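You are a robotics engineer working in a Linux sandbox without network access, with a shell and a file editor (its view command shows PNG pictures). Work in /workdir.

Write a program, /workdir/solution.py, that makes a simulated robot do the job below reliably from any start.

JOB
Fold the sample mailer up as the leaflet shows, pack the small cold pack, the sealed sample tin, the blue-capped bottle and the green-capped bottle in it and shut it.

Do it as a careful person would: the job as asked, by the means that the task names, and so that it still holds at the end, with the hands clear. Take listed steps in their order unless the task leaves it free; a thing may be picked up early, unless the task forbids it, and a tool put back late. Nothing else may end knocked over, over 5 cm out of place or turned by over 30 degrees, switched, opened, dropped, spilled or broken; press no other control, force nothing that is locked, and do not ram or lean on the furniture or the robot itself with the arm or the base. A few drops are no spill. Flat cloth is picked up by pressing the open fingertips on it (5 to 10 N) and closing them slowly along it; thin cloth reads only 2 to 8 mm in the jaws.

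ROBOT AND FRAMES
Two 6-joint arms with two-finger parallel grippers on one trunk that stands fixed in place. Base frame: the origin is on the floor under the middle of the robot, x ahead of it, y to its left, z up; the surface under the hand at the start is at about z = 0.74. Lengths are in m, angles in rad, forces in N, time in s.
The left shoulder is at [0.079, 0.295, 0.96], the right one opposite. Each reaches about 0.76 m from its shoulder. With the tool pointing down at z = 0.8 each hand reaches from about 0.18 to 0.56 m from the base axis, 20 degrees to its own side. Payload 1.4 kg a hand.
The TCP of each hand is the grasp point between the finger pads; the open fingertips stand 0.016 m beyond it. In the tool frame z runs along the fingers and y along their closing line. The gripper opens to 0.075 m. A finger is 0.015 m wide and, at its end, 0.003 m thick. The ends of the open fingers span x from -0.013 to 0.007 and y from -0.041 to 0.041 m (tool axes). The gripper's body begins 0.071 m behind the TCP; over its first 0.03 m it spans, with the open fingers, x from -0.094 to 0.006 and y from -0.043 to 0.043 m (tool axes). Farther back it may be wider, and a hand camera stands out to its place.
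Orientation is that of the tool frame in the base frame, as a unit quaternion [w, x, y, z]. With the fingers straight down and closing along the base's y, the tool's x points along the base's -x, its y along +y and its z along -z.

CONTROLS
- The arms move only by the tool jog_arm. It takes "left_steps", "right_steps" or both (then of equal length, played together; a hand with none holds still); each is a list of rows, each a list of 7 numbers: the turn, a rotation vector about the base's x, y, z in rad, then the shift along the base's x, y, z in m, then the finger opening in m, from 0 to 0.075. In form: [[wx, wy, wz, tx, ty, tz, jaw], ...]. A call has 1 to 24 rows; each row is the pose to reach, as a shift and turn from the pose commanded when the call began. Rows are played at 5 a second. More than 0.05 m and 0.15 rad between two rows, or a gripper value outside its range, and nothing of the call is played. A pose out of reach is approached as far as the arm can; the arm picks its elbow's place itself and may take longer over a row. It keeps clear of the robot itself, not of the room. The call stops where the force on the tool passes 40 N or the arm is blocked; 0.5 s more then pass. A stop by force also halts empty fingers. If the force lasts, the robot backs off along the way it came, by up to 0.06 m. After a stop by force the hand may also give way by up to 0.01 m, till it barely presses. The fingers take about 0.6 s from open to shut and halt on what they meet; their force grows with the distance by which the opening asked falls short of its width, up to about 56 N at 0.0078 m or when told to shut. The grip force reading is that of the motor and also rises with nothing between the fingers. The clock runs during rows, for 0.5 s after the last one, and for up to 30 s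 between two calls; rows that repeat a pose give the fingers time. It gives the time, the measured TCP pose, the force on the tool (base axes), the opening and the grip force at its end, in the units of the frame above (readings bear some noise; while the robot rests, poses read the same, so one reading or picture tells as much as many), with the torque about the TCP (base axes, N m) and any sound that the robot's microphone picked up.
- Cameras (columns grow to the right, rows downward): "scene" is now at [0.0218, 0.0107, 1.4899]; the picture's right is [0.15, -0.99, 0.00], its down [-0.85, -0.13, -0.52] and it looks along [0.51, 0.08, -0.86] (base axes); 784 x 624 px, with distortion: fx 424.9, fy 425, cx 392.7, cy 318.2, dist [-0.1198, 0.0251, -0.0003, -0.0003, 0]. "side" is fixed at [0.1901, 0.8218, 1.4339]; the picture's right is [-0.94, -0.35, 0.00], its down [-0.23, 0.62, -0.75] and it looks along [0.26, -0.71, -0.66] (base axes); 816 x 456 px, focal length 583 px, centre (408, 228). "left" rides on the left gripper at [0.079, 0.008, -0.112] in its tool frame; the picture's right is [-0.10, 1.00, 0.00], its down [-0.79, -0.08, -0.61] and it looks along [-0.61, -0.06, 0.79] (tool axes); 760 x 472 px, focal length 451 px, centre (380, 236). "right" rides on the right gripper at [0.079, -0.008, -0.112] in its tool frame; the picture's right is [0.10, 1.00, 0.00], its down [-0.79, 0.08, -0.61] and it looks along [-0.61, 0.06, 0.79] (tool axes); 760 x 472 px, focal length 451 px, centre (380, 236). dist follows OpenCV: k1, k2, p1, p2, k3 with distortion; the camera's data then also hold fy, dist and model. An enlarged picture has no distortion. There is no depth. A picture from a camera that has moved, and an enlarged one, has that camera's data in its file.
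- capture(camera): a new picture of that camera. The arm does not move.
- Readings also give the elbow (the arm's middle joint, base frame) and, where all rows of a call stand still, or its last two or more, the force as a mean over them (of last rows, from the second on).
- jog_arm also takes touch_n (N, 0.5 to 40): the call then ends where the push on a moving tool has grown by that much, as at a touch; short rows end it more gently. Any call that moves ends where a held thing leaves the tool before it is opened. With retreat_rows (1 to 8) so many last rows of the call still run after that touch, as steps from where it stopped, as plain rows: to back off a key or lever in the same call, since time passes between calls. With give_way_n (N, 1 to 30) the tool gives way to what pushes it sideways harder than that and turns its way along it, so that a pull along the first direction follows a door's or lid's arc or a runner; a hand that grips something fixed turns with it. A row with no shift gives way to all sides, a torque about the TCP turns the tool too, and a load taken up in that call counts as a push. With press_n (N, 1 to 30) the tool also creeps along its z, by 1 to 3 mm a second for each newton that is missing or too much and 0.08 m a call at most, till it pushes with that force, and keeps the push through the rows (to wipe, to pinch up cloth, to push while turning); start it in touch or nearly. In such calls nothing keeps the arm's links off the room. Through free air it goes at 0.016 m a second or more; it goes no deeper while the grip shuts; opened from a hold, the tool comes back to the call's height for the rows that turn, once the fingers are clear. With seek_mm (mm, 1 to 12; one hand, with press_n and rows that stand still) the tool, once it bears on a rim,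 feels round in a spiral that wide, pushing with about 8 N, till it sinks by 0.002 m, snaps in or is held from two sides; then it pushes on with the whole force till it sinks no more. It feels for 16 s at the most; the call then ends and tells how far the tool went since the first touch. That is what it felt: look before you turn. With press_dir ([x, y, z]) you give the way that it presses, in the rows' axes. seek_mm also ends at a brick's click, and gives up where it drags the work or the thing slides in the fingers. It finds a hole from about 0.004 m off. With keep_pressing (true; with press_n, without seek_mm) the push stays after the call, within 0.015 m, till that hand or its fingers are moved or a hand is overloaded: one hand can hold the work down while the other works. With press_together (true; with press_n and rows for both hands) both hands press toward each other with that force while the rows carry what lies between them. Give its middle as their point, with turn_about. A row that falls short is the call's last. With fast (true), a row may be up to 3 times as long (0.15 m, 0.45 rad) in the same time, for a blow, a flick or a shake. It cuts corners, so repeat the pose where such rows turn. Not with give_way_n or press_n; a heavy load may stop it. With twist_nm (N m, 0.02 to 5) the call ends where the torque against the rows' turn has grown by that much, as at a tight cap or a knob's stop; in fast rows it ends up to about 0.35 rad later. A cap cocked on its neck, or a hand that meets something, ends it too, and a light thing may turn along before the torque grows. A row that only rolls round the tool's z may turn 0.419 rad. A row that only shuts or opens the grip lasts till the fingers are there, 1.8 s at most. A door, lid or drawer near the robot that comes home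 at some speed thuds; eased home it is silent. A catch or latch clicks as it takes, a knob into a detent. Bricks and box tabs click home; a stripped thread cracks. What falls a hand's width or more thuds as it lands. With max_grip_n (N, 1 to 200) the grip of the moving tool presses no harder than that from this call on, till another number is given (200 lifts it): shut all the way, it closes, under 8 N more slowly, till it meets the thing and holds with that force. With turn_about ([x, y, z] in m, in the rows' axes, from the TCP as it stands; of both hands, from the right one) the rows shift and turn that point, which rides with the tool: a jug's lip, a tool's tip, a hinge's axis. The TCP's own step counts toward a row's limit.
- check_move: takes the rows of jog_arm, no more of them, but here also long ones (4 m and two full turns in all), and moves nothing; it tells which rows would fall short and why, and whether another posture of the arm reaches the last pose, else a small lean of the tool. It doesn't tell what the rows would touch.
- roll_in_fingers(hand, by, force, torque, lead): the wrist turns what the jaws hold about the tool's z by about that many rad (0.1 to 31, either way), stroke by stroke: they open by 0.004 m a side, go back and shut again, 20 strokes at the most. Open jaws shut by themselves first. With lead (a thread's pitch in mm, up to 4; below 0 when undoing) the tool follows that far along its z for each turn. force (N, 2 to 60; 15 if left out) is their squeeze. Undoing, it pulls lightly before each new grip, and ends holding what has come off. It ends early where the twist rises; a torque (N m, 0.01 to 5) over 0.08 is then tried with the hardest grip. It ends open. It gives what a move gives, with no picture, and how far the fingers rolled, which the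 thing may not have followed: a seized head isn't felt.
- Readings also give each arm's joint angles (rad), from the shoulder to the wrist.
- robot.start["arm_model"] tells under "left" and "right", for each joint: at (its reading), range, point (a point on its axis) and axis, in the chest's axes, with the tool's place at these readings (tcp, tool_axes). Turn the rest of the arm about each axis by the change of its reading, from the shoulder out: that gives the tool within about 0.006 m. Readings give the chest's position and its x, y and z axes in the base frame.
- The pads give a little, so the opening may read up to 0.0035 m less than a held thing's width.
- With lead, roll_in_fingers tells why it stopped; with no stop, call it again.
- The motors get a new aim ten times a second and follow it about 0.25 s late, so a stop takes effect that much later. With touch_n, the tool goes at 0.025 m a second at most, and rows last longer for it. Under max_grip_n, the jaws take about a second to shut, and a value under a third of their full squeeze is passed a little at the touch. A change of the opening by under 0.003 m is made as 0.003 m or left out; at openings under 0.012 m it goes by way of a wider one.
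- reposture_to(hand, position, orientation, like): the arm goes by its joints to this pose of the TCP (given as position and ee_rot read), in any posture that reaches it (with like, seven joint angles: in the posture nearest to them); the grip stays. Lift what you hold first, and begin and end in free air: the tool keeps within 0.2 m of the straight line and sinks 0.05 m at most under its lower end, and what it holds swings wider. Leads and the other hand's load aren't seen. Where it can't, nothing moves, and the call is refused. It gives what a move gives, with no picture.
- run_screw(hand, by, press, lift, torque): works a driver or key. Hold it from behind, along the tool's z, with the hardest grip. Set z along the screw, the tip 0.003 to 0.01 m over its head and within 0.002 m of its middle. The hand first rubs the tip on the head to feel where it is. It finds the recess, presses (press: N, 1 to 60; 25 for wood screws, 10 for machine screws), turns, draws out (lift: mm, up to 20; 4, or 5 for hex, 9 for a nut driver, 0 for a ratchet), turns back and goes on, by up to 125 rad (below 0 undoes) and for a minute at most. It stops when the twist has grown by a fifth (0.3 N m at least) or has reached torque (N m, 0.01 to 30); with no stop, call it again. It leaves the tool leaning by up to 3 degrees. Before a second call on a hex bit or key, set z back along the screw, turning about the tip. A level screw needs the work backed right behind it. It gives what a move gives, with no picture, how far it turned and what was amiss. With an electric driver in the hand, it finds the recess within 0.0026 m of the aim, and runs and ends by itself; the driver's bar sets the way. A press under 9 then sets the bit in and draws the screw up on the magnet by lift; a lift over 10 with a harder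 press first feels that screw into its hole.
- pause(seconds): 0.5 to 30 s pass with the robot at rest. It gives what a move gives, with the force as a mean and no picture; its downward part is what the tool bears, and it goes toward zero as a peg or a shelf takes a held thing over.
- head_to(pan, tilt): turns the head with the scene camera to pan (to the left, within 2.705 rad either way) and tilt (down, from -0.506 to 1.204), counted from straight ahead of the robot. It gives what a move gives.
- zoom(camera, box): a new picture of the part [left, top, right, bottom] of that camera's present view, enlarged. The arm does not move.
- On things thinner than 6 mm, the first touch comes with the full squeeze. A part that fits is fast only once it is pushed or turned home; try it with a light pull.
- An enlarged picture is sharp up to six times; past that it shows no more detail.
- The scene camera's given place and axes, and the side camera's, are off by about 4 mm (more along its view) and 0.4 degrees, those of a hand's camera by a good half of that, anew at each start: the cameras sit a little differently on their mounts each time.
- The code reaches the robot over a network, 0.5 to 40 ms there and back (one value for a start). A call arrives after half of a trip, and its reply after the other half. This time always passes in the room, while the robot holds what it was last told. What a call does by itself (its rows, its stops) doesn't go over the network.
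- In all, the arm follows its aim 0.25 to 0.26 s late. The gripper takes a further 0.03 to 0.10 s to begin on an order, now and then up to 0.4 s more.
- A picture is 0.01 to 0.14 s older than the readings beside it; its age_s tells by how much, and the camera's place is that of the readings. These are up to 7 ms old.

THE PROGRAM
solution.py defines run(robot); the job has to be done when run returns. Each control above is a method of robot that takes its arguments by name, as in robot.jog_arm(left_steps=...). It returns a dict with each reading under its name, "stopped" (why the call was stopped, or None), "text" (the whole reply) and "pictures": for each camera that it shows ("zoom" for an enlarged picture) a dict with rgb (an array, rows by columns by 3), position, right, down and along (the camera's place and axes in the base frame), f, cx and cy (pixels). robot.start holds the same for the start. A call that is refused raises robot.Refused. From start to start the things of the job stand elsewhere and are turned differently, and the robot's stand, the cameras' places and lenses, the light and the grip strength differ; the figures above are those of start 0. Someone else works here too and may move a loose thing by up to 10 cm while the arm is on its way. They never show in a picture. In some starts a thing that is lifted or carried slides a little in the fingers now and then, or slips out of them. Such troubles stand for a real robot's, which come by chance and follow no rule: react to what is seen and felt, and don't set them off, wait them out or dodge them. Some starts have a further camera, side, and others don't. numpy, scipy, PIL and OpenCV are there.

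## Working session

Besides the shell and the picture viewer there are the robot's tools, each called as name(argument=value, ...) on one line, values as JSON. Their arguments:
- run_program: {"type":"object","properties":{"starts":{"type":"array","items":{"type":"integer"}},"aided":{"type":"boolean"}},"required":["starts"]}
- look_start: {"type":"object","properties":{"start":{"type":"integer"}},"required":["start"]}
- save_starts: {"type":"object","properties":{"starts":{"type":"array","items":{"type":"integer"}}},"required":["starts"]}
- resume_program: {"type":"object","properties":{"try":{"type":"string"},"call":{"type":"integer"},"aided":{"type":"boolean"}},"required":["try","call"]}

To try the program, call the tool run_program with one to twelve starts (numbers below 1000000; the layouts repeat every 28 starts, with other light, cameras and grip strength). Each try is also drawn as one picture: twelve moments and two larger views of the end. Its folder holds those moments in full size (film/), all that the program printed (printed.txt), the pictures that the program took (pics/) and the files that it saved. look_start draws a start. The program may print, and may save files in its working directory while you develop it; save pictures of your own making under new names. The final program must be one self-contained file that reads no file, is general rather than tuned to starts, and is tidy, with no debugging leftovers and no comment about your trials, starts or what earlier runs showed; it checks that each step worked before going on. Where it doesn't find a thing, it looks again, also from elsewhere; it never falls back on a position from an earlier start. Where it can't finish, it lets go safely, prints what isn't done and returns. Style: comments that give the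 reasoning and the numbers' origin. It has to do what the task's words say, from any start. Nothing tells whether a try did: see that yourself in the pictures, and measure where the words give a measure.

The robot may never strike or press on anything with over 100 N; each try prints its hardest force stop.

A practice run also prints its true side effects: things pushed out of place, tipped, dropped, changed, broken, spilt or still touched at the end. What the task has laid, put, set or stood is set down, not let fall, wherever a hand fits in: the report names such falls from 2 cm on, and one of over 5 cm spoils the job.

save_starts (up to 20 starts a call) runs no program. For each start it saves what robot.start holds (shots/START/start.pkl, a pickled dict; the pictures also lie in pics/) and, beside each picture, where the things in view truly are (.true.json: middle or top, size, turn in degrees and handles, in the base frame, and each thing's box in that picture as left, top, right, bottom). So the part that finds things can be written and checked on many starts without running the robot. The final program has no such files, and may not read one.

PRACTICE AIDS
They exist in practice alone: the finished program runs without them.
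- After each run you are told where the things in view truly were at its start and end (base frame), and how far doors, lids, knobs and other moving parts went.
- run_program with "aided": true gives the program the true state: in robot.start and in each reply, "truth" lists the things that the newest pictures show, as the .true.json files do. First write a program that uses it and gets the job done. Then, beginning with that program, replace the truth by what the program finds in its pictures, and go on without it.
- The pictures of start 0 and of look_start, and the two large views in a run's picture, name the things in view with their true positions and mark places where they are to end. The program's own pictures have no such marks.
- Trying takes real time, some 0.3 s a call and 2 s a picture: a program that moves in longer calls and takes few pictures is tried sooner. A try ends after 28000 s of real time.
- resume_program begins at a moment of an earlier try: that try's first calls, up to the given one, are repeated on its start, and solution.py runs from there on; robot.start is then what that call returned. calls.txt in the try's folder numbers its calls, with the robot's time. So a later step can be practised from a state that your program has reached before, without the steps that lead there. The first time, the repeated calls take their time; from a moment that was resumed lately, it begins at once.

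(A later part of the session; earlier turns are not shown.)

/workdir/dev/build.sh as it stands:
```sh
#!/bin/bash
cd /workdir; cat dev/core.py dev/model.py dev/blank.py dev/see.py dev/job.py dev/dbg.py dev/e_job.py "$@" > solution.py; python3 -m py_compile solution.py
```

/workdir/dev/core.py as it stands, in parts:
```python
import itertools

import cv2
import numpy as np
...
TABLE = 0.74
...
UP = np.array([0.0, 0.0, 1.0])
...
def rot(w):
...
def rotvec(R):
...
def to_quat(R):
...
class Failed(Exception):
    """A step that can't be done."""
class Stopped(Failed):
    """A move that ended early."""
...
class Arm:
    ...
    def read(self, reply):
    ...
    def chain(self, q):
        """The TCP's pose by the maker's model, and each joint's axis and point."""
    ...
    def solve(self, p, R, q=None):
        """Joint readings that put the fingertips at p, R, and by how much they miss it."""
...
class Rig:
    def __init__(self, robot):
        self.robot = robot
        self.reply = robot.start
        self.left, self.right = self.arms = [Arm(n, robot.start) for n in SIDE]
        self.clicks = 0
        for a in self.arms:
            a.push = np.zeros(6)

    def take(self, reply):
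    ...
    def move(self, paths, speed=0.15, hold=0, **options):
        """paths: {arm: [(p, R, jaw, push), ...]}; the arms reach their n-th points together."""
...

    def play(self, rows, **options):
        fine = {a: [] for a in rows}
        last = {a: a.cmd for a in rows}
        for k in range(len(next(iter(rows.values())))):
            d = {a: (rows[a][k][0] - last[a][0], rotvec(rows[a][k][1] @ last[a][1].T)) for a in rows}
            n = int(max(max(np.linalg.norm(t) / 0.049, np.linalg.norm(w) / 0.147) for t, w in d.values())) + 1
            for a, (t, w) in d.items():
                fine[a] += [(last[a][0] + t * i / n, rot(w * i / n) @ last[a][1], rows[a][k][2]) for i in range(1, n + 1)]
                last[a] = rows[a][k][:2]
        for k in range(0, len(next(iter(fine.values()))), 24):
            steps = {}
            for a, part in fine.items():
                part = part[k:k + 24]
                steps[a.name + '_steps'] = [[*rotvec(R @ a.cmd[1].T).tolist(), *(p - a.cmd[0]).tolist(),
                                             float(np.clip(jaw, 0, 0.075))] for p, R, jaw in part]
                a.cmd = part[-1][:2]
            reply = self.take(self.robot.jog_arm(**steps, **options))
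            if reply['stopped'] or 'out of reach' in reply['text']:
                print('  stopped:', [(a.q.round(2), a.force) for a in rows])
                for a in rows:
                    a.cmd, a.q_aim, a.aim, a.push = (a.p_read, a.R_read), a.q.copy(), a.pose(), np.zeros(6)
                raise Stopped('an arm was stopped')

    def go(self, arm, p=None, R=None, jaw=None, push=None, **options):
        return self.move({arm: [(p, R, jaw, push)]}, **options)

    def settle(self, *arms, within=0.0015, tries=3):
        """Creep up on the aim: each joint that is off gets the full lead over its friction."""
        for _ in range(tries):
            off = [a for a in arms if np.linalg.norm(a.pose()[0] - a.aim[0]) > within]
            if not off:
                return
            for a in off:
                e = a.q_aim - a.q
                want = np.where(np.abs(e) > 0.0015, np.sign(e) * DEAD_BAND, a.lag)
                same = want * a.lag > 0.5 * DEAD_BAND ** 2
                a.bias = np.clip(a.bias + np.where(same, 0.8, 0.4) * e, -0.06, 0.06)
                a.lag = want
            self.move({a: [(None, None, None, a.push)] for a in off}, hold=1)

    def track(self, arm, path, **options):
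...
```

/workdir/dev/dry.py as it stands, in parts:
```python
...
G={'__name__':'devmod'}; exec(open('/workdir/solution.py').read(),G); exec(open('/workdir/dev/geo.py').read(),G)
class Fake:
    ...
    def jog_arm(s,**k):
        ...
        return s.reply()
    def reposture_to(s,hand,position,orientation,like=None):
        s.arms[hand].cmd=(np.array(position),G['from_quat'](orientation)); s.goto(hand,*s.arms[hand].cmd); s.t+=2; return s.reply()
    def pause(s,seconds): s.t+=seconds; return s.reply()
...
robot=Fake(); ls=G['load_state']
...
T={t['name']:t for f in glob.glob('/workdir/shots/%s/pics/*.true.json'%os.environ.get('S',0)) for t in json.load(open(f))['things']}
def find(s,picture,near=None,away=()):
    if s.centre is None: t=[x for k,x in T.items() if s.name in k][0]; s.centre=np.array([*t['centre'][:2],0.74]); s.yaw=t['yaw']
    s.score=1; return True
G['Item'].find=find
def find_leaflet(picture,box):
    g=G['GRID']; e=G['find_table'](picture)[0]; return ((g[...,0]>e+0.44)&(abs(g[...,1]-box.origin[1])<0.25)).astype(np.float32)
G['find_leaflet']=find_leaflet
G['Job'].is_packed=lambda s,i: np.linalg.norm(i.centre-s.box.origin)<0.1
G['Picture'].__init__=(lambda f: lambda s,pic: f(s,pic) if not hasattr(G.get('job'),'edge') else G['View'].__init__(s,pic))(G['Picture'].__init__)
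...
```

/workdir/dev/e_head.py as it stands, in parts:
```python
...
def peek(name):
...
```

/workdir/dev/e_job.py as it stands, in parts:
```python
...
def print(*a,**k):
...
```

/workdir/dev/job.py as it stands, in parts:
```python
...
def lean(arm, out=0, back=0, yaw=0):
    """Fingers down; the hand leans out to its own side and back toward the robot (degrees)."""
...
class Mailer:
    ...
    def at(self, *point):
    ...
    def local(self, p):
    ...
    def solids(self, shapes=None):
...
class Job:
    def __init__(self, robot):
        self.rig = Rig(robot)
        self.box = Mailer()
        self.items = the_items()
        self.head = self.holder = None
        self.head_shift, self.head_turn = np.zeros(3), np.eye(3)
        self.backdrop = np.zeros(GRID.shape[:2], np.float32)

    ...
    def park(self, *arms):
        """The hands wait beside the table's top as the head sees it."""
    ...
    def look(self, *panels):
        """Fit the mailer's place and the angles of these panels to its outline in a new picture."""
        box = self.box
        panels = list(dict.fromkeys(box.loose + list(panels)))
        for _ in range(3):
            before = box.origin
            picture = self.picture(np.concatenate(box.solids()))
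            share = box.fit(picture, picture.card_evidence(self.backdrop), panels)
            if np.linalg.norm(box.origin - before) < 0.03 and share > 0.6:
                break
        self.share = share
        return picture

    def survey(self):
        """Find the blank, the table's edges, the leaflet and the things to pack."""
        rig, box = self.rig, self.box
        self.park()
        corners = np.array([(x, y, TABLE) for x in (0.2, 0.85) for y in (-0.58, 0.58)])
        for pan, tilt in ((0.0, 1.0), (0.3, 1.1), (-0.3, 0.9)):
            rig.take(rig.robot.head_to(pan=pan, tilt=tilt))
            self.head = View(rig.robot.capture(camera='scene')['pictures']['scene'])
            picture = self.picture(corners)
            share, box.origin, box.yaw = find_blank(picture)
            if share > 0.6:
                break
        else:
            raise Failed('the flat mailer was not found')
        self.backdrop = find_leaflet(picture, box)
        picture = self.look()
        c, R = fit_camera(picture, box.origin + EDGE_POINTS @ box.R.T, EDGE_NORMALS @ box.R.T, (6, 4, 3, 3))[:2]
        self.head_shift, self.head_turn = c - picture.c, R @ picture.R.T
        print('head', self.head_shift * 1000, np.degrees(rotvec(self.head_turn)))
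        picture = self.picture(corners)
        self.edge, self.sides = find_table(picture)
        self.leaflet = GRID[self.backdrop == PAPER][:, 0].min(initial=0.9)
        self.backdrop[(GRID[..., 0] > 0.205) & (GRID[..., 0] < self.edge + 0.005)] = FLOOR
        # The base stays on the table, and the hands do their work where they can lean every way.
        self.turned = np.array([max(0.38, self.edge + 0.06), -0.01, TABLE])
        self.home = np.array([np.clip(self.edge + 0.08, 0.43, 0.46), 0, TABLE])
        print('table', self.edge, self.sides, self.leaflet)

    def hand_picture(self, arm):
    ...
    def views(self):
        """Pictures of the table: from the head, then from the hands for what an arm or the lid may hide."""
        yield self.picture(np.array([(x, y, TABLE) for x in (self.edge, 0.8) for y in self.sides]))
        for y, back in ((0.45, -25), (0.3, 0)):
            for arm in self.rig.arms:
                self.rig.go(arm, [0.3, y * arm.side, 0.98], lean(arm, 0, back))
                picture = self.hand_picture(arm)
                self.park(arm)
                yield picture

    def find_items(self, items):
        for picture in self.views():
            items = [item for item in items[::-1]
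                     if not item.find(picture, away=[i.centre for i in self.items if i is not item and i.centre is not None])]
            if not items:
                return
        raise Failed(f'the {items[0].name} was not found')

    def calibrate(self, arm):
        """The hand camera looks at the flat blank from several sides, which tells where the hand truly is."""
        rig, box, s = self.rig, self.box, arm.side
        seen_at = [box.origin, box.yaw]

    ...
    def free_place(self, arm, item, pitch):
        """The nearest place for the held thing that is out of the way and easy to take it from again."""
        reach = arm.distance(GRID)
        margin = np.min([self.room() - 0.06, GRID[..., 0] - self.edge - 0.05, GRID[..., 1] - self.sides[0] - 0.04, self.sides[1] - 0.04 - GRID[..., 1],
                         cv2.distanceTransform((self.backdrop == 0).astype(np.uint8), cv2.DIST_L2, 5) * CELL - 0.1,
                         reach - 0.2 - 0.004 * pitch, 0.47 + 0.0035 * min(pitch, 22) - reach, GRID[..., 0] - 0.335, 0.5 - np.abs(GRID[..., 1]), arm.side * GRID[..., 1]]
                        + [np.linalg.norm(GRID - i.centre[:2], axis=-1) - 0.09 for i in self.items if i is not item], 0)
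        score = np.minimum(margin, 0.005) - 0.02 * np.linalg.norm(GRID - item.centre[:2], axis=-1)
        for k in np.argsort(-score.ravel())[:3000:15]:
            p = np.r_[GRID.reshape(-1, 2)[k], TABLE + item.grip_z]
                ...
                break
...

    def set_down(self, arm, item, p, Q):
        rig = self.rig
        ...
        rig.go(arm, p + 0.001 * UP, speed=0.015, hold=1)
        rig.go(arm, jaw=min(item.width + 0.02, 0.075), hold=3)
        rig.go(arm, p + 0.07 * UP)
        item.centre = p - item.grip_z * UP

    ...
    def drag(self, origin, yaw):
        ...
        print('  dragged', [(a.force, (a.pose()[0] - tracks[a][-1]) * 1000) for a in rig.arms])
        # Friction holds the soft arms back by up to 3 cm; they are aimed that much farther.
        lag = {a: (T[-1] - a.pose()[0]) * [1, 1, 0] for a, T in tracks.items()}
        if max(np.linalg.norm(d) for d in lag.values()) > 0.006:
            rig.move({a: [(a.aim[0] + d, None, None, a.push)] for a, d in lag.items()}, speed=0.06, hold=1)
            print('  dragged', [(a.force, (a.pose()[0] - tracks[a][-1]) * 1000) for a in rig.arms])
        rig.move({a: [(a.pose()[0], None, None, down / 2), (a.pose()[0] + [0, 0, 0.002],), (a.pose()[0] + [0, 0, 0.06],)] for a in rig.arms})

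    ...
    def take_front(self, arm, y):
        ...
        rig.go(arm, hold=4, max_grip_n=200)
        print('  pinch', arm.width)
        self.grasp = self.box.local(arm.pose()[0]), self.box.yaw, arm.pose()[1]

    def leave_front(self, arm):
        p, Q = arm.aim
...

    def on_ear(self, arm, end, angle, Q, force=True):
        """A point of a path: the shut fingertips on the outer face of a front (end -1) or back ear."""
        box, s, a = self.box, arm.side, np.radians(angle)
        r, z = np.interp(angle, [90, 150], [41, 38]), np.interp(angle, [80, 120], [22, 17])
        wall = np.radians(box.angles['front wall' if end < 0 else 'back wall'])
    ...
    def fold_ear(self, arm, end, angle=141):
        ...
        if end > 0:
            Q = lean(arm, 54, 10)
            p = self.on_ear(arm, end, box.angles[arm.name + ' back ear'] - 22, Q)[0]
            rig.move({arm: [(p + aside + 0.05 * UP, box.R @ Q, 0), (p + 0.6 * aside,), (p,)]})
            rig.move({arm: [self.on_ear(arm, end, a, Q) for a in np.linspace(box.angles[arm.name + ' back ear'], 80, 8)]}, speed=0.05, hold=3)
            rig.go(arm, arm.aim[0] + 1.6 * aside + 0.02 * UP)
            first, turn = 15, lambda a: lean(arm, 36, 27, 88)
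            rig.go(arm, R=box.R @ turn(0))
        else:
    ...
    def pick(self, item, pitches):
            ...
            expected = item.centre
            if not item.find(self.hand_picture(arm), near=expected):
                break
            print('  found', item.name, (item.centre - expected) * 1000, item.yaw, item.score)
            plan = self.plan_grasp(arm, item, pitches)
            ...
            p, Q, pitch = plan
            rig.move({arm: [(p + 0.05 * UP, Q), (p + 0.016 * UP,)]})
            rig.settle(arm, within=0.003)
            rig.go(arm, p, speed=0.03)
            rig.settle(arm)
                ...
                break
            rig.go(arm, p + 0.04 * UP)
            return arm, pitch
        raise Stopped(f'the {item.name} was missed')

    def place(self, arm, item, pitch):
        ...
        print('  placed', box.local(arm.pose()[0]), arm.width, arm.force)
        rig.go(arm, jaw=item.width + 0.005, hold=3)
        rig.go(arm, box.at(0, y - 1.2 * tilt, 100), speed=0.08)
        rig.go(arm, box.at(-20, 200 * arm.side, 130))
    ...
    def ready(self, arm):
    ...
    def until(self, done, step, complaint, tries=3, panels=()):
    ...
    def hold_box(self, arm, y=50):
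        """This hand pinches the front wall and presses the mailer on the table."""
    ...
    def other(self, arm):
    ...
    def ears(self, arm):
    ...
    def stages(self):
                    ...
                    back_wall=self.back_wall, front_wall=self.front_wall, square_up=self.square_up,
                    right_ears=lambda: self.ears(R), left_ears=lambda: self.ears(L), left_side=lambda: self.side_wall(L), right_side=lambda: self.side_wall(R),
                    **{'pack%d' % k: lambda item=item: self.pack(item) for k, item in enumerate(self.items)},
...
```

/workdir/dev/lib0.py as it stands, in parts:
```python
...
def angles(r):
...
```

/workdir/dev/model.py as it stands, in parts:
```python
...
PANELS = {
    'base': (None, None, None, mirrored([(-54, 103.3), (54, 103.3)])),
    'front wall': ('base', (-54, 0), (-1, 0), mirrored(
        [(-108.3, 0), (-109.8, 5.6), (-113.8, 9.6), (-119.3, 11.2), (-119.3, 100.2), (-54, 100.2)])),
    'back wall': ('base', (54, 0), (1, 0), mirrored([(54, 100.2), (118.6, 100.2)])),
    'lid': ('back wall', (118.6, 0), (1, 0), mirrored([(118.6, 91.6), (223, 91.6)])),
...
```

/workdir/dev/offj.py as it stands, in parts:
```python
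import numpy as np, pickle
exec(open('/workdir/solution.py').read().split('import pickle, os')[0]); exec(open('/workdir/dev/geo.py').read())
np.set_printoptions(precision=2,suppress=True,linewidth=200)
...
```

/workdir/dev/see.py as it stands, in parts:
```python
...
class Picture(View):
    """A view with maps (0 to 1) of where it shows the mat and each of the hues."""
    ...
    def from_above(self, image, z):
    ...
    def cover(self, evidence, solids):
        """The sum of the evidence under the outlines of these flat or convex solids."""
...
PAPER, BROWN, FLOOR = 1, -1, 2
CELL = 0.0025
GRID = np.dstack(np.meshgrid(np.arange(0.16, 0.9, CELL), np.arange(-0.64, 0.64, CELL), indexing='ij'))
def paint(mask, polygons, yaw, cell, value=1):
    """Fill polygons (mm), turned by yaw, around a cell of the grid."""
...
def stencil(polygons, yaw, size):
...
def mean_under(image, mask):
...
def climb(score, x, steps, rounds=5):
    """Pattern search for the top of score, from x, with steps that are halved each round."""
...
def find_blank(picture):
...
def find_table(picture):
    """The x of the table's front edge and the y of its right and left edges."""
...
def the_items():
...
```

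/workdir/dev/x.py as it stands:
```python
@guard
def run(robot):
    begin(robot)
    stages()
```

```bash
cd /workdir; cat > dev/ed.py <<'E'
import re
class Ed:
    def __init__(s,f): s.f='/workdir/dev/'+f; s.s=open(s.f).read()
    def rep(s,a,b,n=1):
        assert s.s.count(a)>=1 and (n is None or s.s.count(a)==n),(a,s.s.count(a))
        s.s=s.s.replace(a,b); return s
    def func(s,name,new,top=False):
        m=re.search(r'^def %s\(.*?(?=\n\n\S|\Z)'%name if top else r'^    def %s\(.*?(?=\n    def |\n    @|\n    # ---|\n\n\S|\Z)'%name,s.s,re.S|re.M); assert m,name
        s.s=s.s[:m.start()]+new.strip('\n')+'\n'+s.s[m.end():] if new else s.s[:m.start()]+s.s[m.end()+1:]
        return s
    def save(s): open(s.f,'w').write(s.s)
E
cat > /tmp/p.py <<'E'
import sys; sys.path.insert(0,'/workdir/dev')
from ed import Ed
e=Ed('core.py')
e.rep("import itertools\n","import itertools\nimport re\n")
e.rep("        self.clicks = 0\n","        self.clicks = 0\n        self.laden = False\n")
e.func('play','''
    def play(self, rows, **options):
        """Send rows of commanded poses, cut to the steps (0.05 m, 0.15 rad) and the 24 rows that a call takes."""
        fine = {a: [] for a in rows}
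        last = {a: a.cmd for a in rows}
        for k in range(len(next(iter(rows.values())))):
            d = {a: (rows[a][k][0] - last[a][0], rotvec(rows[a][k][1] @ last[a][1].T)) for a in rows}
            n = int(max(max(np.linalg.norm(t) / 0.049, np.linalg.norm(w) / 0.147) for t, w in d.values())) + 1
            for a, (t, w) in d.items():
                fine[a] += [(last[a][0] + t * i / n, rot(w * i / n) @ last[a][1], rows[a][k][2]) for i in range(1, n + 1)]
                last[a] = rows[a][k][:2]
        for k in range(0, len(next(iter(fine.values()))), 24):
            steps = {a.name + '_steps': [[*rotvec(R @ a.cmd[1].T).tolist(), *(p - a.cmd[0]).tolist(), float(np.clip(jaw, 0, 0.075))]
                                         for p, R, jaw in fine[a][k:k + 24]] for a in rows}
            reply = self.take(self.robot.jog_arm(**steps, **options))
            for a in rows:
                a.cmd = fine[a][k:k + 24][-1][:2]
            if not reply['stopped'] and 'out of reach' not in reply['text']:
                continue
            print('  stopped:', reply['stopped'], [(a.q.round(2), a.force) for a in rows])
            # After a stop the robot takes the measured poses for the commanded ones.
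            waiting = {a: [(*a.cmd, a.jaw)] for a in self.arms if a not in rows}
            for a in self.arms if reply['stopped'] else rows:
                a.cmd = a.p_read, a.R_read
            lost = re.search(r'row (\\d+).*left the tool', reply['text'])
            if lost and not self.laden:
                # A panel that slides out from between the fingers while it is folded is no loss.
                if waiting:
                    self.play(waiting)
                return self.play({a: fine[a][k + int(lost[1]):] or fine[a][-1:] for a in rows}, **options)
            for a in self.arms:
                a.q_aim, a.aim, a.push = a.q.copy(), a.pose(), np.zeros(6)
            raise Stopped('an arm was stopped')

    def reposture(self, arm, p, R):
        """The one move that is given in absolute terms, so that the commanded pose is known for sure."""
        q = arm.solve(p, R)[0]
        x, Q = arm.chain(q)[:2]
        self.take(self.robot.reposture_to(hand=arm.name, position=x.tolist(), orientation=to_quat(Q), like=np.insert(q, 2, 0).tolist()))
        arm.cmd, arm.q_aim, arm.aim = (x, Q), q, (p, R)
''')
e.save()

e=Ed('see.py')
e.func('card_evidence','''
    def behind(self, backdrop):
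        """For each pixel, what the backdrop holds where its ray meets the table's plane."""
        v, u = np.indices(self.light.shape, np.float32)
        rays = np.dstack([(u - self.centre[0]) / self.f[0], (v - self.centre[1]) / self.f[1], np.ones_like(u)]) @ self.R.T
        cells = (self.c[:2] + rays[..., :2] * (TABLE - self.c[2]) / np.minimum(rays[..., 2:], -1e-3) - GRID[0, 0]) / CELL
        cells = cells.clip(-1, 1000).astype(np.float32)
        return cv2.remap(backdrop, cells[..., 1], cells[..., 0], cv2.INTER_NEAREST, borderValue=BROWN)

    def card_evidence(self, backdrop):
        """1 where the picture shows card, -1 where it shows the mat or the leaflet, 0 where an arm may hide either."""
        behind, card = self.behind(backdrop), self.maps['card']
        return np.where(behind == FLOOR, 2 * card - 1, card * (behind != BROWN) - self.maps['mat'] - self.maps['white'] * (behind == PAPER))
''')
e.func('find_leaflet','''
def find_backdrop(picture, box, edge, sides):
    """On the grid, what shows in place of the mat: the floor, the leaflet's paper, or something as brown as card."""
    white, card = (picture.from_above(picture.maps[hue], TABLE) > 0.5 for hue in ('white', 'card'))
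    x, y = GRID[..., 0], GRID[..., 1]
    # Nearer than x = 0.205 the robot's own stand hides the floor.
    floor = (x > 0.205) & ((x < edge + 0.005) | (y < sides[0] + 0.005) | (y > sides[1] - 0.005))
    backdrop = np.where(floor, FLOOR, 0).astype(np.float32)
    paper = white & (x > edge + 0.2) & (y > sides[0] + 0.03) & (y < sides[1] - 0.03)
    _, labels, stats, _ = cv2.connectedComponentsWithStats(paper.astype(np.uint8))
    for k, (_, _, width, _, _) in enumerate(stats):
        if k and width * CELL > 0.25:
            cv2.fillConvexPoly(backdrop, cv2.convexHull(cv2.findNonZero((labels == k).astype(np.uint8))), PAPER)
    blank = paint(np.zeros(white.shape, np.uint8), [p[3] for p in PANELS.values()], box.yaw, (box.origin[:2] - GRID[0, 0]) / CELL)
    clutter = card & (cv2.dilate(blank, np.ones((17, 17))) == 0)
    backdrop[cv2.dilate(clutter.astype(np.uint8), np.ones((5, 5))) > 0] = BROWN
    return backdrop
''',top=True)
e.func('find','''
    def hues(self, picture, backdrop):
        on_table = picture.behind(backdrop) == 0
        return [picture.maps[hue] * on_table for hue, _, _ in self.parts]

    def find(self, picture, backdrop, away=()):
        """Search the table for a patch of the thing's hues and size with none of them around it."""
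        hues = self.hues(picture, backdrop)
        tops = [picture.from_above(hue, TABLE + 0.8 * self.height) for hue in hues]
        own = np.clip(sum(tops), 0, 1)
        allowed = np.all([np.linalg.norm(GRID - other[:2], axis=-1) > 0.025 for other in away], 0)
        best = 0, None
        for yaw in range(0, 1 if self.round else 180 * len(self.parts), 15):
            masks = [stencil([outline], yaw, 61) for _, outline, _ in self.parts]
            ring = cv2.dilate(sum(masks), np.ones((17, 17))) - cv2.dilate(sum(masks), np.ones((11, 11)))
            shares = [mean_under(top, mask) for top, mask in zip(tops, masks)]
            score = (np.prod(shares, 0).clip(0) ** (1 / len(shares)) - 2 * mean_under(own, ring)) * allowed
            if score.max() > best[0]:
                best = score.max(), [*GRID.reshape(-1, 2)[score.argmax()], yaw]
        self.score = best[0]
        return best[0] > (0.4 if len(self.parts) > 1 else 0.6) and self.fit(picture, backdrop, best[1])

    def fit(self, picture, backdrop, pose):
        """Move the thing's outline from this pose on to its hues; it is there if they fill half of the outline."""
        evidence = np.clip(sum(self.hues(picture, backdrop)), 0, 1) - picture.maps['mat'] - picture.maps['card']
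        pose, total = climb(lambda v: picture.cover(evidence, self.solids(*v))[0], pose, [0.003, 0.003, 0 if self.round else 6], 4)
        self.fill = total / max(picture.cover(evidence, self.solids(*pose))[1].sum(), 1)
        if self.fill < 0.45:
            return False
        self.centre, self.yaw = np.array([*pose[:2], TABLE]), pose[2]
        return True
''')
e.save()

e=Ed('job.py')
e.rep("        self.backdrop = find_leaflet(picture, box)\n","        self.backdrop = find_backdrop(picture, box, *find_table(picture))\n")
e.rep("""        self.leaflet = GRID[self.backdrop == PAPER][:, 0].min(initial=0.9)
        self.backdrop[(GRID[..., 0] > 0.205) & (GRID[..., 0] < self.edge + 0.005)] = FLOOR
""","""        self.backdrop = find_backdrop(picture, box, self.edge, self.sides)
        self.leaflet = GRID[self.backdrop == PAPER][:, 0].min(initial=0.9)
""")
e.rep("cv2.distanceTransform((self.backdrop == 0).astype(np.uint8), cv2.DIST_L2, 5) * CELL - 0.1","cv2.distanceTransform((np.abs(self.backdrop) != 1).astype(np.uint8), cv2.DIST_L2, 5) * CELL - 0.1")
e.rep("""        for y, back in ((0.45, -25), (0.3, 0)):
            for arm in self.rig.arms:
                self.rig.go(arm, [0.3, y * arm.side, 0.98], lean(arm, 0, back))
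""","""        for y, z, back in ((0.48, 0.96, 0), (0.3, 0.92, -12)):
            for arm in self.rig.arms:
                self.rig.go(arm, [0.3, y * arm.side, z], lean(arm, 0, back))
""")
e.func('find_items','''
    def find_items(self, items):
        # The bottles come first: their caps tell them from the tin, which is as white as they are.
        missing = items[::-1]
        for picture in self.views():
            missing = [item for item in missing
                       if not item.find(picture, self.backdrop, [i.centre for i in self.items if i is not item and i.centre is not None])]
            print('  items', [(round(float(i.score), 2), round(getattr(i, 'fill', 0), 2)) for i in items])
            if not missing:
                return
        raise Failed(f'the {missing[0].name} was not found')
''')
e.rep("if not item.find(self.hand_picture(arm), near=expected):\n","if not item.fit(self.hand_picture(arm), self.backdrop, [*item.centre[:2], item.yaw]):\n                print('  not seen', item.fill)\n")
e.rep("(item.centre - expected) * 1000, item.yaw, item.score)","(item.centre - expected) * 1000, item.yaw, item.fill)")
e.rep("""            rig.move({arm: [(p + 0.05 * UP, Q), (p + 0.016 * UP,)]})
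            rig.settle(arm, within=0.003)
""","""            rig.move({arm: [(p + 0.05 * UP, Q), (p + 0.028 * UP,)]})
            rig.settle(arm, within=0.003)
""")
e.rep("""            rig.go(arm, p + 0.04 * UP)
            return arm, pitch
""","""            rig.laden = True
            rig.go(arm, p + 0.04 * UP)
            return arm, pitch
""")
e.rep("        rig.go(arm, jaw=min(item.width + 0.02, 0.075), hold=3)\n","        rig.laden = False\n        rig.go(arm, jaw=min(item.width + 0.02, 0.075), hold=3)\n")
e.rep("        rig.go(arm, jaw=item.width + 0.005, hold=3)\n","        rig.laden = False\n        rig.go(arm, jaw=item.width + 0.005, hold=3)\n")
e.rep("""        # Friction holds the soft arms back by up to 3 cm; they are aimed that much farther.
        lag = {a: (T[-1] - a.pose()[0]) * [1, 1, 0] for a, T in tracks.items()}
        if max(np.linalg.norm(d) for d in lag.values()) > 0.006:
            rig.move({a: [(a.aim[0] + d, None, None, a.push)] for a, d in lag.items()}, speed=0.06, hold=1)
""","""        # A fingertip that is to go away from the robot stays up to 3 cm behind; it is aimed that much farther.
        lag = {a: (T[-1] - a.pose()[0])[0] for a, T in tracks.items()}
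        if max(lag.values()) > 0.008:
            rig.move({a: [(a.aim[0] + [d + 0.006, 0, 0], None, None, a.push)] for a, d in lag.items() if d > 0.008}, speed=0.06, hold=1)
""")
e.rep("        self.holder = None\n        for arm in rig.arms:\n","        self.holder, rig.laden = None, False\n        for arm in rig.arms:\n")
e.rep("""                    self.park(arm)
                    break
""","""                    self.park(arm)
                    rig.reposture(arm, *arm.aim)
                    break
""")
e.rep("""        print('  pinch', arm.width)
""","""        print('  pinch', arm.width)
        if not 0.0008 < arm.width < 0.006:
            raise Stopped('the front wall was missed')
""")
e.rep("""    def on_ear(self, arm, end, angle, Q, force=True):""","""    def on_ear(self, arm, end, angle, Q, force=True, r=41):""")
e.rep("np.interp(angle, [90, 150], [41, 38])","np.interp(angle, [90, 150], [r, 38])")
e.rep("""            Q = lean(arm, 54, 10)
            p = self.on_ear(arm, end, box.angles[arm.name + ' back ear'] - 22, Q)[0]
            rig.move({arm: [(p + aside + 0.05 * UP, box.R @ Q, 0), (p + 0.6 * aside,), (p,)]})
            rig.move({arm: [self.on_ear(arm, end, a, Q) for a in np.linspace(box.angles[arm.name + ' back ear'], 80, 8)]}, speed=0.05, hold=3)
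            rig.go(arm, arm.aim[0] + 1.6 * aside + 0.02 * UP)
            first, turn = 15, lambda a: lean(arm, 36, 27, 88)
""","""            Q, first = lean(arm, 60, 8), min(box.angles[arm.name + ' back ear'], 0)
            p = box.at(71 - 50 * np.sin(np.radians(first)), 122 * arm.side, 22)
            rig.move({arm: [(p + 1.4 * aside + 0.05 * UP, box.R @ Q, 0), (p + aside,)]})
            rig.settle(arm, within=0.003)
            rig.move({arm: [(p,)] + [self.on_ear(arm, end, a, Q, r=32) for a in np.linspace(first, 90, 8)]}, speed=0.05, hold=5)
            print('  ear1', box.local(arm.pose()[0]), box.local(arm.aim[0]))
            self.peek(box.at(0, 100 * arm.side, 30), half=150)
            rig.move({arm: [self.on_ear(arm, end, a, Q, False, 32) for a in (60, 30, 5)]}, speed=0.08)
            rig.go(arm, arm.aim[0] + 1.2 * aside + 0.02 * UP)
            self.peek(box.at(0, 100 * arm.side, 30), half=150)
            first, turn = -5, lambda a: lean(arm, 36, 27, 88)
""")
e.func('ears','''
    def ear(self, arm, end):
        box, ear = self.box, arm.name + (' back ear' if end > 0 else ' front ear')

        def step():
            self.hold_box(self.other(arm))
            self.ready(arm)
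            self.fold_ear(arm, end)
            self.park(arm)
            box.angles[ear] = 86
        self.look(ear)
        self.until(lambda: box.angles[ear] > 65, step, f'the {ear} does not stay in', panels=[ear])
        box.angles[ear] = 88
''')
e.rep("right_ears=lambda: self.ears(R), left_ears=lambda: self.ears(L),","rb_ear=lambda: self.ear(R, 1), rf_ear=lambda: self.ear(R, -1), lb_ear=lambda: self.ear(L, 1), lf_ear=lambda: self.ear(L, -1),\n                   ")
e.save()
e=Ed('dry.py')
e.rep("def find(s,picture,near=None,away=()):","def find(s,picture,backdrop,away=()):").rep("s.score=1; return True","s.score=s.fill=1; return True").rep("G['Item'].find=find","G['Item'].find=G['Item'].fit=find")
e.s=e.s[:e.s.index('def find_leaflet')]+e.s[e.s.index("G['Job'].is_packed"):]
e.rep("G['Job'].is_packed","""def find_backdrop(picture,box,e,sides):
    g=G['GRID']; return ((g[...,0]>e+0.44)&(abs(g[...,1]-box.origin[1])<0.25)).astype(np.float32)
G['find_backdrop']=find_backdrop
G['Job'].is_packed""")
e.rep("like=None):\n        s.arms","like=None):\n        s.arms")
e.save()
E
python3 /tmp/p.py && dev/build.sh dev/x.py && cat > /tmp/t.py <<'E'
exec(open('/workdir/dev/offj.py').read())
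import json,glob,time
from PIL import Image
def load(f):
    d=json.load(open(f[:-4]+'.json')); d['rgb']=np.array(Image.open(f).convert('RGB')); return d
for S in (2,6,8,9,12,13):
    fs=sorted(glob.glob(f'/workdir/runs/069_start{S}/pics/*_zoom.png')); pic=Picture(load(fs[0]))
    sh,box.origin,box.yaw=find_blank(pic); edge,sides=find_table(pic); bd=find_backdrop(pic,box,edge,sides)
    print(S,round(edge,3),np.round(sides,3),'leaflet',GRID[bd==PAPER][:,0].min(initial=.9).round(3),np.ptp(GRID[bd==PAPER][:,1]).round(2))
    items=the_items()
    for f in [fs[0]]+([f for f in fs if f.endswith('087_zoom.png')] if S==8 else []):
        pic=Picture(load(f)); t=time.time()
        for it in items[::-1]:
            ok=it.find(pic,bd,[i.centre for i in items if i is not it and i.centre is not None]); print('  ',it.name[:5],ok,it.centre[:2].round(3) if ok else '',round(it.yaw),f'{it.score:.2f} {it.fill:.2f}',end=';')
        print(round(time.time()-t,1))
    if S==2:
        f=sorted(glob.glob(f'/workdir/runs/069_start{S}/pics/*_left.png'))[-1]; it=items[2]; print(it.fit(Picture(load(f)),bd,[*it.centre[:2],it.yaw]),it.fill,it.centre,it.yaw)
E
python3 /tmp/t.py
```

```text
2 0.328 [-0.61  0.4 ] leaflet 0.788 0.46
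   green True [0.55 0.23] 36 0.61 0.54;   blue- True [0.69 0.11] 334 0.66 0.66;   tin True [ 0.4  -0.51] 0 0.93 0.94;   cold  True [ 0.62 -0.42] 100 0.95 0.89;1.4
False 0.27230452998388066 [0.69 0.11 0.74] 334.5
6 0.23 [-0.54  0.46] leaflet 0.683 0.5
   green True [0.28 0.16] 249 0.67 0.49;   blue- True [0.34 0.29] 144 0.68 0.51;   tin True [ 0.36 -0.27] 0 0.91 0.92;   cold  True [ 0.33 -0.45] 20 0.93 0.89;1.2
8 0.385 [-0.45  0.56] leaflet 0.84 0.44
   green True [0.47 0.47] 195 0.67 0.61;   blue- True [0.63 0.45] 21 0.67 0.69;   tin True [ 0.46 -0.26] 0 0.95 0.97;   cold  True [ 0.66 -0.21] -6 0.88 0.87;1.3
   green True [0.47 0.47] 196 0.68 0.69;   blue- True [0.63 0.45] 20 0.69 0.71;   tin True [ 0.59 -0.4 ] 0 0.95 0.98;   cold  True [ 0.66 -0.21] -6 0.87 0.87;1.3
9 0.233 [-0.45  0.55] leaflet 0.683 0.5
   green False  0 0.64 0.39;   blue- True [0.67 0.31] 174 0.68 0.54;   tin True [ 0.59 -0.14] 0 0.93 0.94;   cold  True [ 0.36 -0.33] 74 0.92 0.88;1.3
12 0.193 [-0.6  0.4] leaflet 0.643 0.92
   green True [0.33 0.33] 286 0.69 0.55;   blue- True [0.52 0.27] 339 0.67 0.64;   tin True [ 0.4 -0.2] 0 0.91 0.98;   cold  True [ 0.37 -0.48] 7 0.91 0.86;1.2
13 0.195 [-0.57  0.41] leaflet 0.635 0.92
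   green True [0.29 0.34] 316 0.67 0.46;   blue- True [0.26 0.18] 202 0.69 0.79;   tin True [ 0.45 -0.35] 0 0.91 0.92;   cold  True [ 0.35 -0.33] 125 0.89 0.85;1.3
```

```bash
cd /workdir; cat > /tmp/p.py <<'E'
import sys; sys.path.insert(0,'/workdir/dev')
from ed import Ed
e=Ed('see.py')
e.rep("self.fill < 0.45","self.fill < 0.15").rep("it is there if they fill half of the outline","it is there if they outweigh the mat's inside it")
e.rep("paper = white & (x > edge + 0.2) &","# The bench behind the table is nearly as white as the leaflet.\n    paper = white & (x > edge + 0.2) & (x < edge + 0.59) &")
e.rep("    backdrop[cv2.dilate(clutter.astype(np.uint8), np.ones((5, 5))) > 0] = BROWN","    backdrop[(cv2.dilate(clutter.astype(np.uint8), np.ones((5, 5))) > 0) | (x >= edge + 0.59)] = BROWN")
e.save()
E
python3 /tmp/p.py && dev/build.sh dev/x.py && python3 /tmp/t.py | grep -v "^   green True"; for S in 12 13; do S=$S python3 dev/dry.py | grep "miss [lr]\|Error\|dry\|DRY\|FAIL\|File" & done; wait
```

```text
2 0.328 [-0.61  0.4 ] leaflet 0.788 0.46
True 0.27230452998388066 [0.71 0.1  0.74] 331.5
6 0.23 [-0.54  0.46] leaflet 0.683 0.47
8 0.385 [-0.45  0.56] leaflet 0.84 0.44
9 0.233 [-0.45  0.55] leaflet 0.683 0.47
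12 0.193 [-0.6  0.4] leaflet 0.643 0.47
13 0.195 [-0.57  0.41] leaflet 0.635 0.47
dry time 1103 calls 566
dry time 1048 calls 538
```

run_program(starts=[1,2,3,4,5,7,8,9,12,13], aided=true)

```text
start 1: the program ran to its end; ended at 1208 s after 672 calls; force stops 0; side effects: none; picture: runs/070_start1/film.png
truly, at the start (base frame, m): sample mailer middle [0.455, -0.02, 0.741], turned -78.0 degrees; small cold pack middle [0.636, -0.244, 0.749], turned -15.0 degrees; sample mailer inside top [0.459, -0.019, 0.743], turned -78.0 degrees; sealed sample tin middle [0.388, -0.308, 0.751], turned 74.0 degrees; blue-capped bottle middle [0.596, 0.249, 0.753], turned -27.0 degrees; green-capped bottle middle [0.435, 0.284, 0.753], turned 93.0 degrees; sample mailer right front ear middle [0.397, -0.158, 0.741], turned to -0.0 degrees (shut 90.0, open 0.0); sample mailer front wall middle [0.37, -0.037, 0.741], turned to 0.0 degrees (shut 90.0, open 0.0); sample mailer right outer wall middle [0.483, -0.153, 0.741], turned to -0.0 degrees (shut 90.0, open 0.0); sample mailer left front ear middle [0.346, 0.084, 0.741], turned to -0.0 degrees (shut 90.0, open 0.0); sample mailer right wall top middle [0.49, -0.188, 0.741], turned to 0.0 degrees (shut 90.0, open 0.0); sample mailer right inner wall middle [0.498, -0.222, 0.741], turned to 0.0 degrees (shut 90.0, open 0.0); sample mailer left outer wall middle [0.427, 0.113, 0.741], turned to -0.0 degrees (shut 90.0, open 0.0); sample mailer left wall top middle [0.419, 0.149, 0.741], turned to 0.0 degrees (shut 90.0, open 0.0); sample mailer left inner wall middle [0.412, 0.183, 0.741], turned to 0.0 degrees (shut 90.0, open 0.0); sample mailer right back ear middle [0.564, -0.123, 0.741], turned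 to 0.0 degrees (shut 90.0, open 0.0)
truly, at the end (base frame, m): sample mailer middle [0.427, -0.008, 0.741], turned -95.0 degrees; small cold pack middle [0.433, -0.035, 0.752], turned -6.0 degrees; sample mailer inside top [0.431, -0.009, 0.743], turned -95.0 degrees; sealed sample tin middle [0.441, 0.015, 0.754], turned 70.0 degrees; blue-capped bottle middle [0.422, -0.074, 0.756], turned -5.0 degrees; green-capped bottle middle [0.441, 0.065, 0.756], turned 176.0 degrees; sample mailer right wall top middle [0.419, -0.108, 0.807], turned to 89.8 degrees (shut 90.0, open 0.0); sample mailer right front ear middle [0.389, -0.106, 0.773], turned to 89.5 degrees (shut 90.0, open 0.0); sample mailer right outer wall middle [0.419, -0.112, 0.774], turned to 89.6 degrees (shut 90.0, open 0.0); sample mailer left wall top middle [0.436, 0.091, 0.807], turned to 89.9 degrees (shut 90.0, open 0.0); sample mailer right inner wall middle [0.42, -0.105, 0.775], turned to 89.6 degrees (shut 90.0, open 0.0); sample mailer left front ear middle [0.405, 0.094, 0.773], turned to 89.5 degrees (shut 90.0, open 0.0); sample mailer right lid wing middle [0.422, -0.098, 0.78], turned to 94.9 degrees (shut 90.0, open 0.0); sample mailer right back ear middle [0.449, -0.111, 0.772], turned to 89.5 degrees (shut 90.0, open 0.0); sample mailer left outer wall middle [0.436, 0.095, 0.774], turned to 89.6 degrees (shut 90.0, open 0.0)
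truly, parts that move: sample mailer right front ear turns from 90 (shut) to 0 (open) degrees: -0 at the start, -71.2 to 138.5 on the way, 89.5 at the end; sample mailer front wall turns from 90 (shut) to 0 (open) degrees: 0 at the start, 0 to 158.9 on the way, 89.3 at the end; sample mailer right outer wall turns from 90 (shut) to 0 (open) degrees: -0 at the start, -0 to 90.4 on the way, 89.6 at the end; sample mailer left front ear turns from 90 (shut) to 0 (open) degrees: -0 at the start, -71.2 to 137.2 on the way, 89.5 at the end; sample mailer right wall top turns from 90 (shut) to 0 (open) degrees: 0 at the start, 0 to 99.6 on the way, 89.8 at the end; sample mailer right inner wall turns from 90 (shut) to 0 (open) degrees: 0 at the start, -0.1 to 105.3 on the way, 89.6 at the end; sample mailer left outer wall turns from 90 (shut) to 0 (open) degrees: -0 at the start, -0.7 to 90.4 on the way, 89.6 at the end; sample mailer left wall top turns from 90 (shut) to 0 (open) degrees: 0 at the start, 0 to 99.3 on the way, 89.9 at the end
DONE

start 2: the program ran to its end; ended at 1187 s after 666 calls; force stops 0; side effects: none; picture: runs/070_start2/film.png
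truly, at the start (base frame, m): sample mailer middle [0.458, -0.065, 0.741], turned -96.0 degrees; small cold pack middle [0.618, -0.412, 0.749], turned 100.0 degrees; sample mailer inside top [0.462, -0.065, 0.743], turned -96.0 degrees; sealed sample tin middle [0.406, -0.503, 0.751], turned 153.0 degrees; blue-capped bottle middle [0.686, 0.111, 0.753], turned -26.0 degrees; green-capped bottle middle [0.55, 0.234, 0.753], turned 36.0 degrees; sample mailer right front ear middle [0.36, -0.179, 0.741], turned to -0.0 degrees (shut 90.0, open 0.0); sample mailer right inner wall middle [0.436, -0.271, 0.741], turned to 0.0 degrees (shut 90.0, open 0.0); sample mailer right wall top middle [0.44, -0.236, 0.741], turned to 0.0 degrees (shut 90.0, open 0.0); sample mailer right outer wall middle [0.444, -0.2, 0.741], turned to -0.0 degrees (shut 90.0, open 0.0); sample mailer front wall middle [0.372, -0.056, 0.741], turned to 0.0 degrees (shut 90.0, open 0.0); sample mailer right back ear middle [0.53, -0.197, 0.741], turned to 0.0 degrees (shut 90.0, open 0.0); sample mailer left inner wall middle [0.48, 0.141, 0.741], turned to 0.0 degrees (shut 90.0, open 0.0); sample mailer back wall middle [0.544, -0.074, 0.741], turned to -0.0 degrees (shut 90.0, open 0.0); sample mailer right lid wing middle [0.616, -0.198, 0.741], turned to 0.0 degrees (shut 90.0, open 0.0); sample mailer left front ear middle [0.386, 0.067, 0.741], turned to -0.0 degrees (shut 90.0, open 0.0)
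truly, at the end (base frame, m): sample mailer middle [0.423, 0.001, 0.741], turned -92.0 degrees; small cold pack middle [0.429, -0.025, 0.752], turned 175.0 degrees; sample mailer inside top [0.427, 0.001, 0.743], turned -92.0 degrees; sealed sample tin middle [0.438, 0.025, 0.754], turned -178.0 degrees; blue-capped bottle middle [0.424, -0.067, 0.756], turned -3.0 degrees; green-capped bottle middle [0.429, 0.073, 0.756], turned -4.0 degrees; sample mailer left wall top middle [0.427, 0.102, 0.807], turned to 89.8 degrees (shut 90.0, open 0.0); sample mailer right wall top middle [0.42, -0.099, 0.806], turned to 90.5 degrees (shut 90.0, open 0.0); sample mailer left front ear middle [0.396, 0.103, 0.773], turned to 89.5 degrees (shut 90.0, open 0.0); sample mailer right front ear middle [0.389, -0.098, 0.773], turned to 89.5 degrees (shut 90.0, open 0.0); sample mailer left lid wing middle [0.422, 0.091, 0.801], turned to 95.8 degrees (shut 90.0, open 0.0); sample mailer right lid wing middle [0.416, -0.089, 0.801], turned to 94.3 degrees (shut 90.0, open 0.0); sample mailer right outer wall middle [0.42, -0.102, 0.774], turned to 89.6 degrees (shut 90.0, open 0.0); sample mailer left outer wall middle [0.427, 0.105, 0.774], turned to 89.6 degrees (shut 90.0, open 0.0); sample mailer left inner wall middle [0.427, 0.098, 0.775], turned to 89.6 degrees (shut 90.0, open 0.0); sample mailer right inner wall middle [0.42, -0.095, 0.774], turned to 88.8 degrees (shut 90.0, open 0.0)
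truly, parts that move: sample mailer right front ear turns from 90 (shut) to 0 (open) degrees: -0 at the start, -74.8 to 142.4 on the way, 89.5 at the end; sample mailer right inner wall turns from 90 (shut) to 0 (open) degrees: 0 at the start, -0.1 to 108 on the way, 88.8 at the end; sample mailer right wall top turns from 90 (shut) to 0 (open) degrees: 0 at the start, 0 to 99.6 on the way, 90.5 at the end; sample mailer right outer wall turns from 90 (shut) to 0 (open) degrees: -0 at the start, -0 to 90.4 on the way, 89.6 at the end; sample mailer front wall turns from 90 (shut) to 0 (open) degrees: 0 at the start, 0 to 160.1 on the way, 88.7 at the end; sample mailer right back ear turns from 90 (shut) to 0 (open) degrees: 0 at the start, -69 to 143.9 on the way, 89.5 at the end; sample mailer left inner wall turns from 90 (shut) to 0 (open) degrees: 0 at the start, 0 to 110.2 on the way, 89.6 at the end; sample mailer back wall turns from 90 (shut) to 0 (open) degrees: -0 at the start, -0.1 to 158.3 on the way, 91 at the end
DONE

start 3: the program ran to its end; ended at 1230 s after 691 calls; force stops 1, the hardest at 40 N; side effects: ml box front is still touched; picture: runs/070_start3/film.png
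truly, at the start (base frame, m): sample mailer middle [0.414, 0.078, 0.741], turned -87.0 degrees; small cold pack middle [0.52, -0.295, 0.749], turned -70.0 degrees; sample mailer inside top [0.418, 0.078, 0.743], turned -87.0 degrees; sealed sample tin middle [0.582, -0.113, 0.751], turned 90.0 degrees; blue-capped bottle middle [0.514, 0.33, 0.753], turned -19.0 degrees; green-capped bottle middle [0.554, 0.468, 0.753], turned -53.0 degrees; sample mailer left front ear middle [0.324, 0.198, 0.741], turned to -0.0 degrees (shut 90.0, open 0.0); sample mailer left wall top middle [0.407, 0.25, 0.741], turned to 0.0 degrees (shut 90.0, open 0.0); sample mailer left outer wall middle [0.408, 0.214, 0.741], turned to -0.0 degrees (shut 90.0, open 0.0); sample mailer left inner wall middle [0.405, 0.285, 0.741], turned to 0.0 degrees (shut 90.0, open 0.0); sample mailer front wall middle [0.328, 0.074, 0.741], turned to 0.0 degrees (shut 90.0, open 0.0); sample mailer left back ear middle [0.494, 0.205, 0.741], turned to 0.0 degrees (shut 90.0, open 0.0); sample mailer back wall middle [0.501, 0.082, 0.741], turned to -0.0 degrees (shut 90.0, open 0.0); sample mailer left lid wing middle [0.58, 0.201, 0.741], turned to 0.0 degrees (shut 90.0, open 0.0); sample mailer right front ear middle [0.334, -0.05, 0.741], turned to -0.0 degrees (shut 90.0, open 0.0); sample mailer right inner wall middle [0.423, -0.129, 0.741], turned to 0.0 degrees (shut 90.0, open 0.0)
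truly, at the end (base frame, m): sample mailer middle [0.432, -0.007, 0.742], turned -90.0 degrees; small cold pack middle [0.441, -0.036, 0.752], turned -2.0 degrees; sample mailer inside top [0.436, -0.007, 0.743], turned -90.0 degrees; sealed sample tin middle [0.441, 0.014, 0.754], turned 65.0 degrees; blue-capped bottle middle [0.437, -0.074, 0.756], turned -1.0 degrees; green-capped bottle middle [0.425, 0.067, 0.756], turned -1.0 degrees; sample mailer front wall middle [0.378, -0.007, 0.774], turned to 88.7 degrees (shut 90.0, open 0.0); sample mailer right front ear middle [0.401, -0.107, 0.773], turned to 89.5 degrees (shut 90.0, open 0.0); sample mailer right inner wall middle [0.432, -0.103, 0.775], turned to 90.1 degrees (shut 90.0, open 0.0); sample mailer right wall top middle [0.432, -0.107, 0.807], turned to 89.2 degrees (shut 90.0, open 0.0); sample mailer right outer wall middle [0.432, -0.111, 0.774], turned to 89.6 degrees (shut 90.0, open 0.0); sample mailer right back ear middle [0.462, -0.107, 0.772], turned to 89.5 degrees (shut 90.0, open 0.0); sample mailer back wall middle [0.486, -0.007, 0.774], turned to 90.9 degrees (shut 90.0, open 0.0); sample mailer lid middle [0.498, -0.007, 0.857], turned to -14.9 degrees (shut 90.0, open 0.0); sample mailer right lid wing middle [0.498, -0.123, 0.857], turned to -0.8 degrees (shut 90.0, open 0.0); sample mailer left front ear middle [0.402, 0.093, 0.773], turned to 89.5 degrees (shut 90.0, open 0.0)
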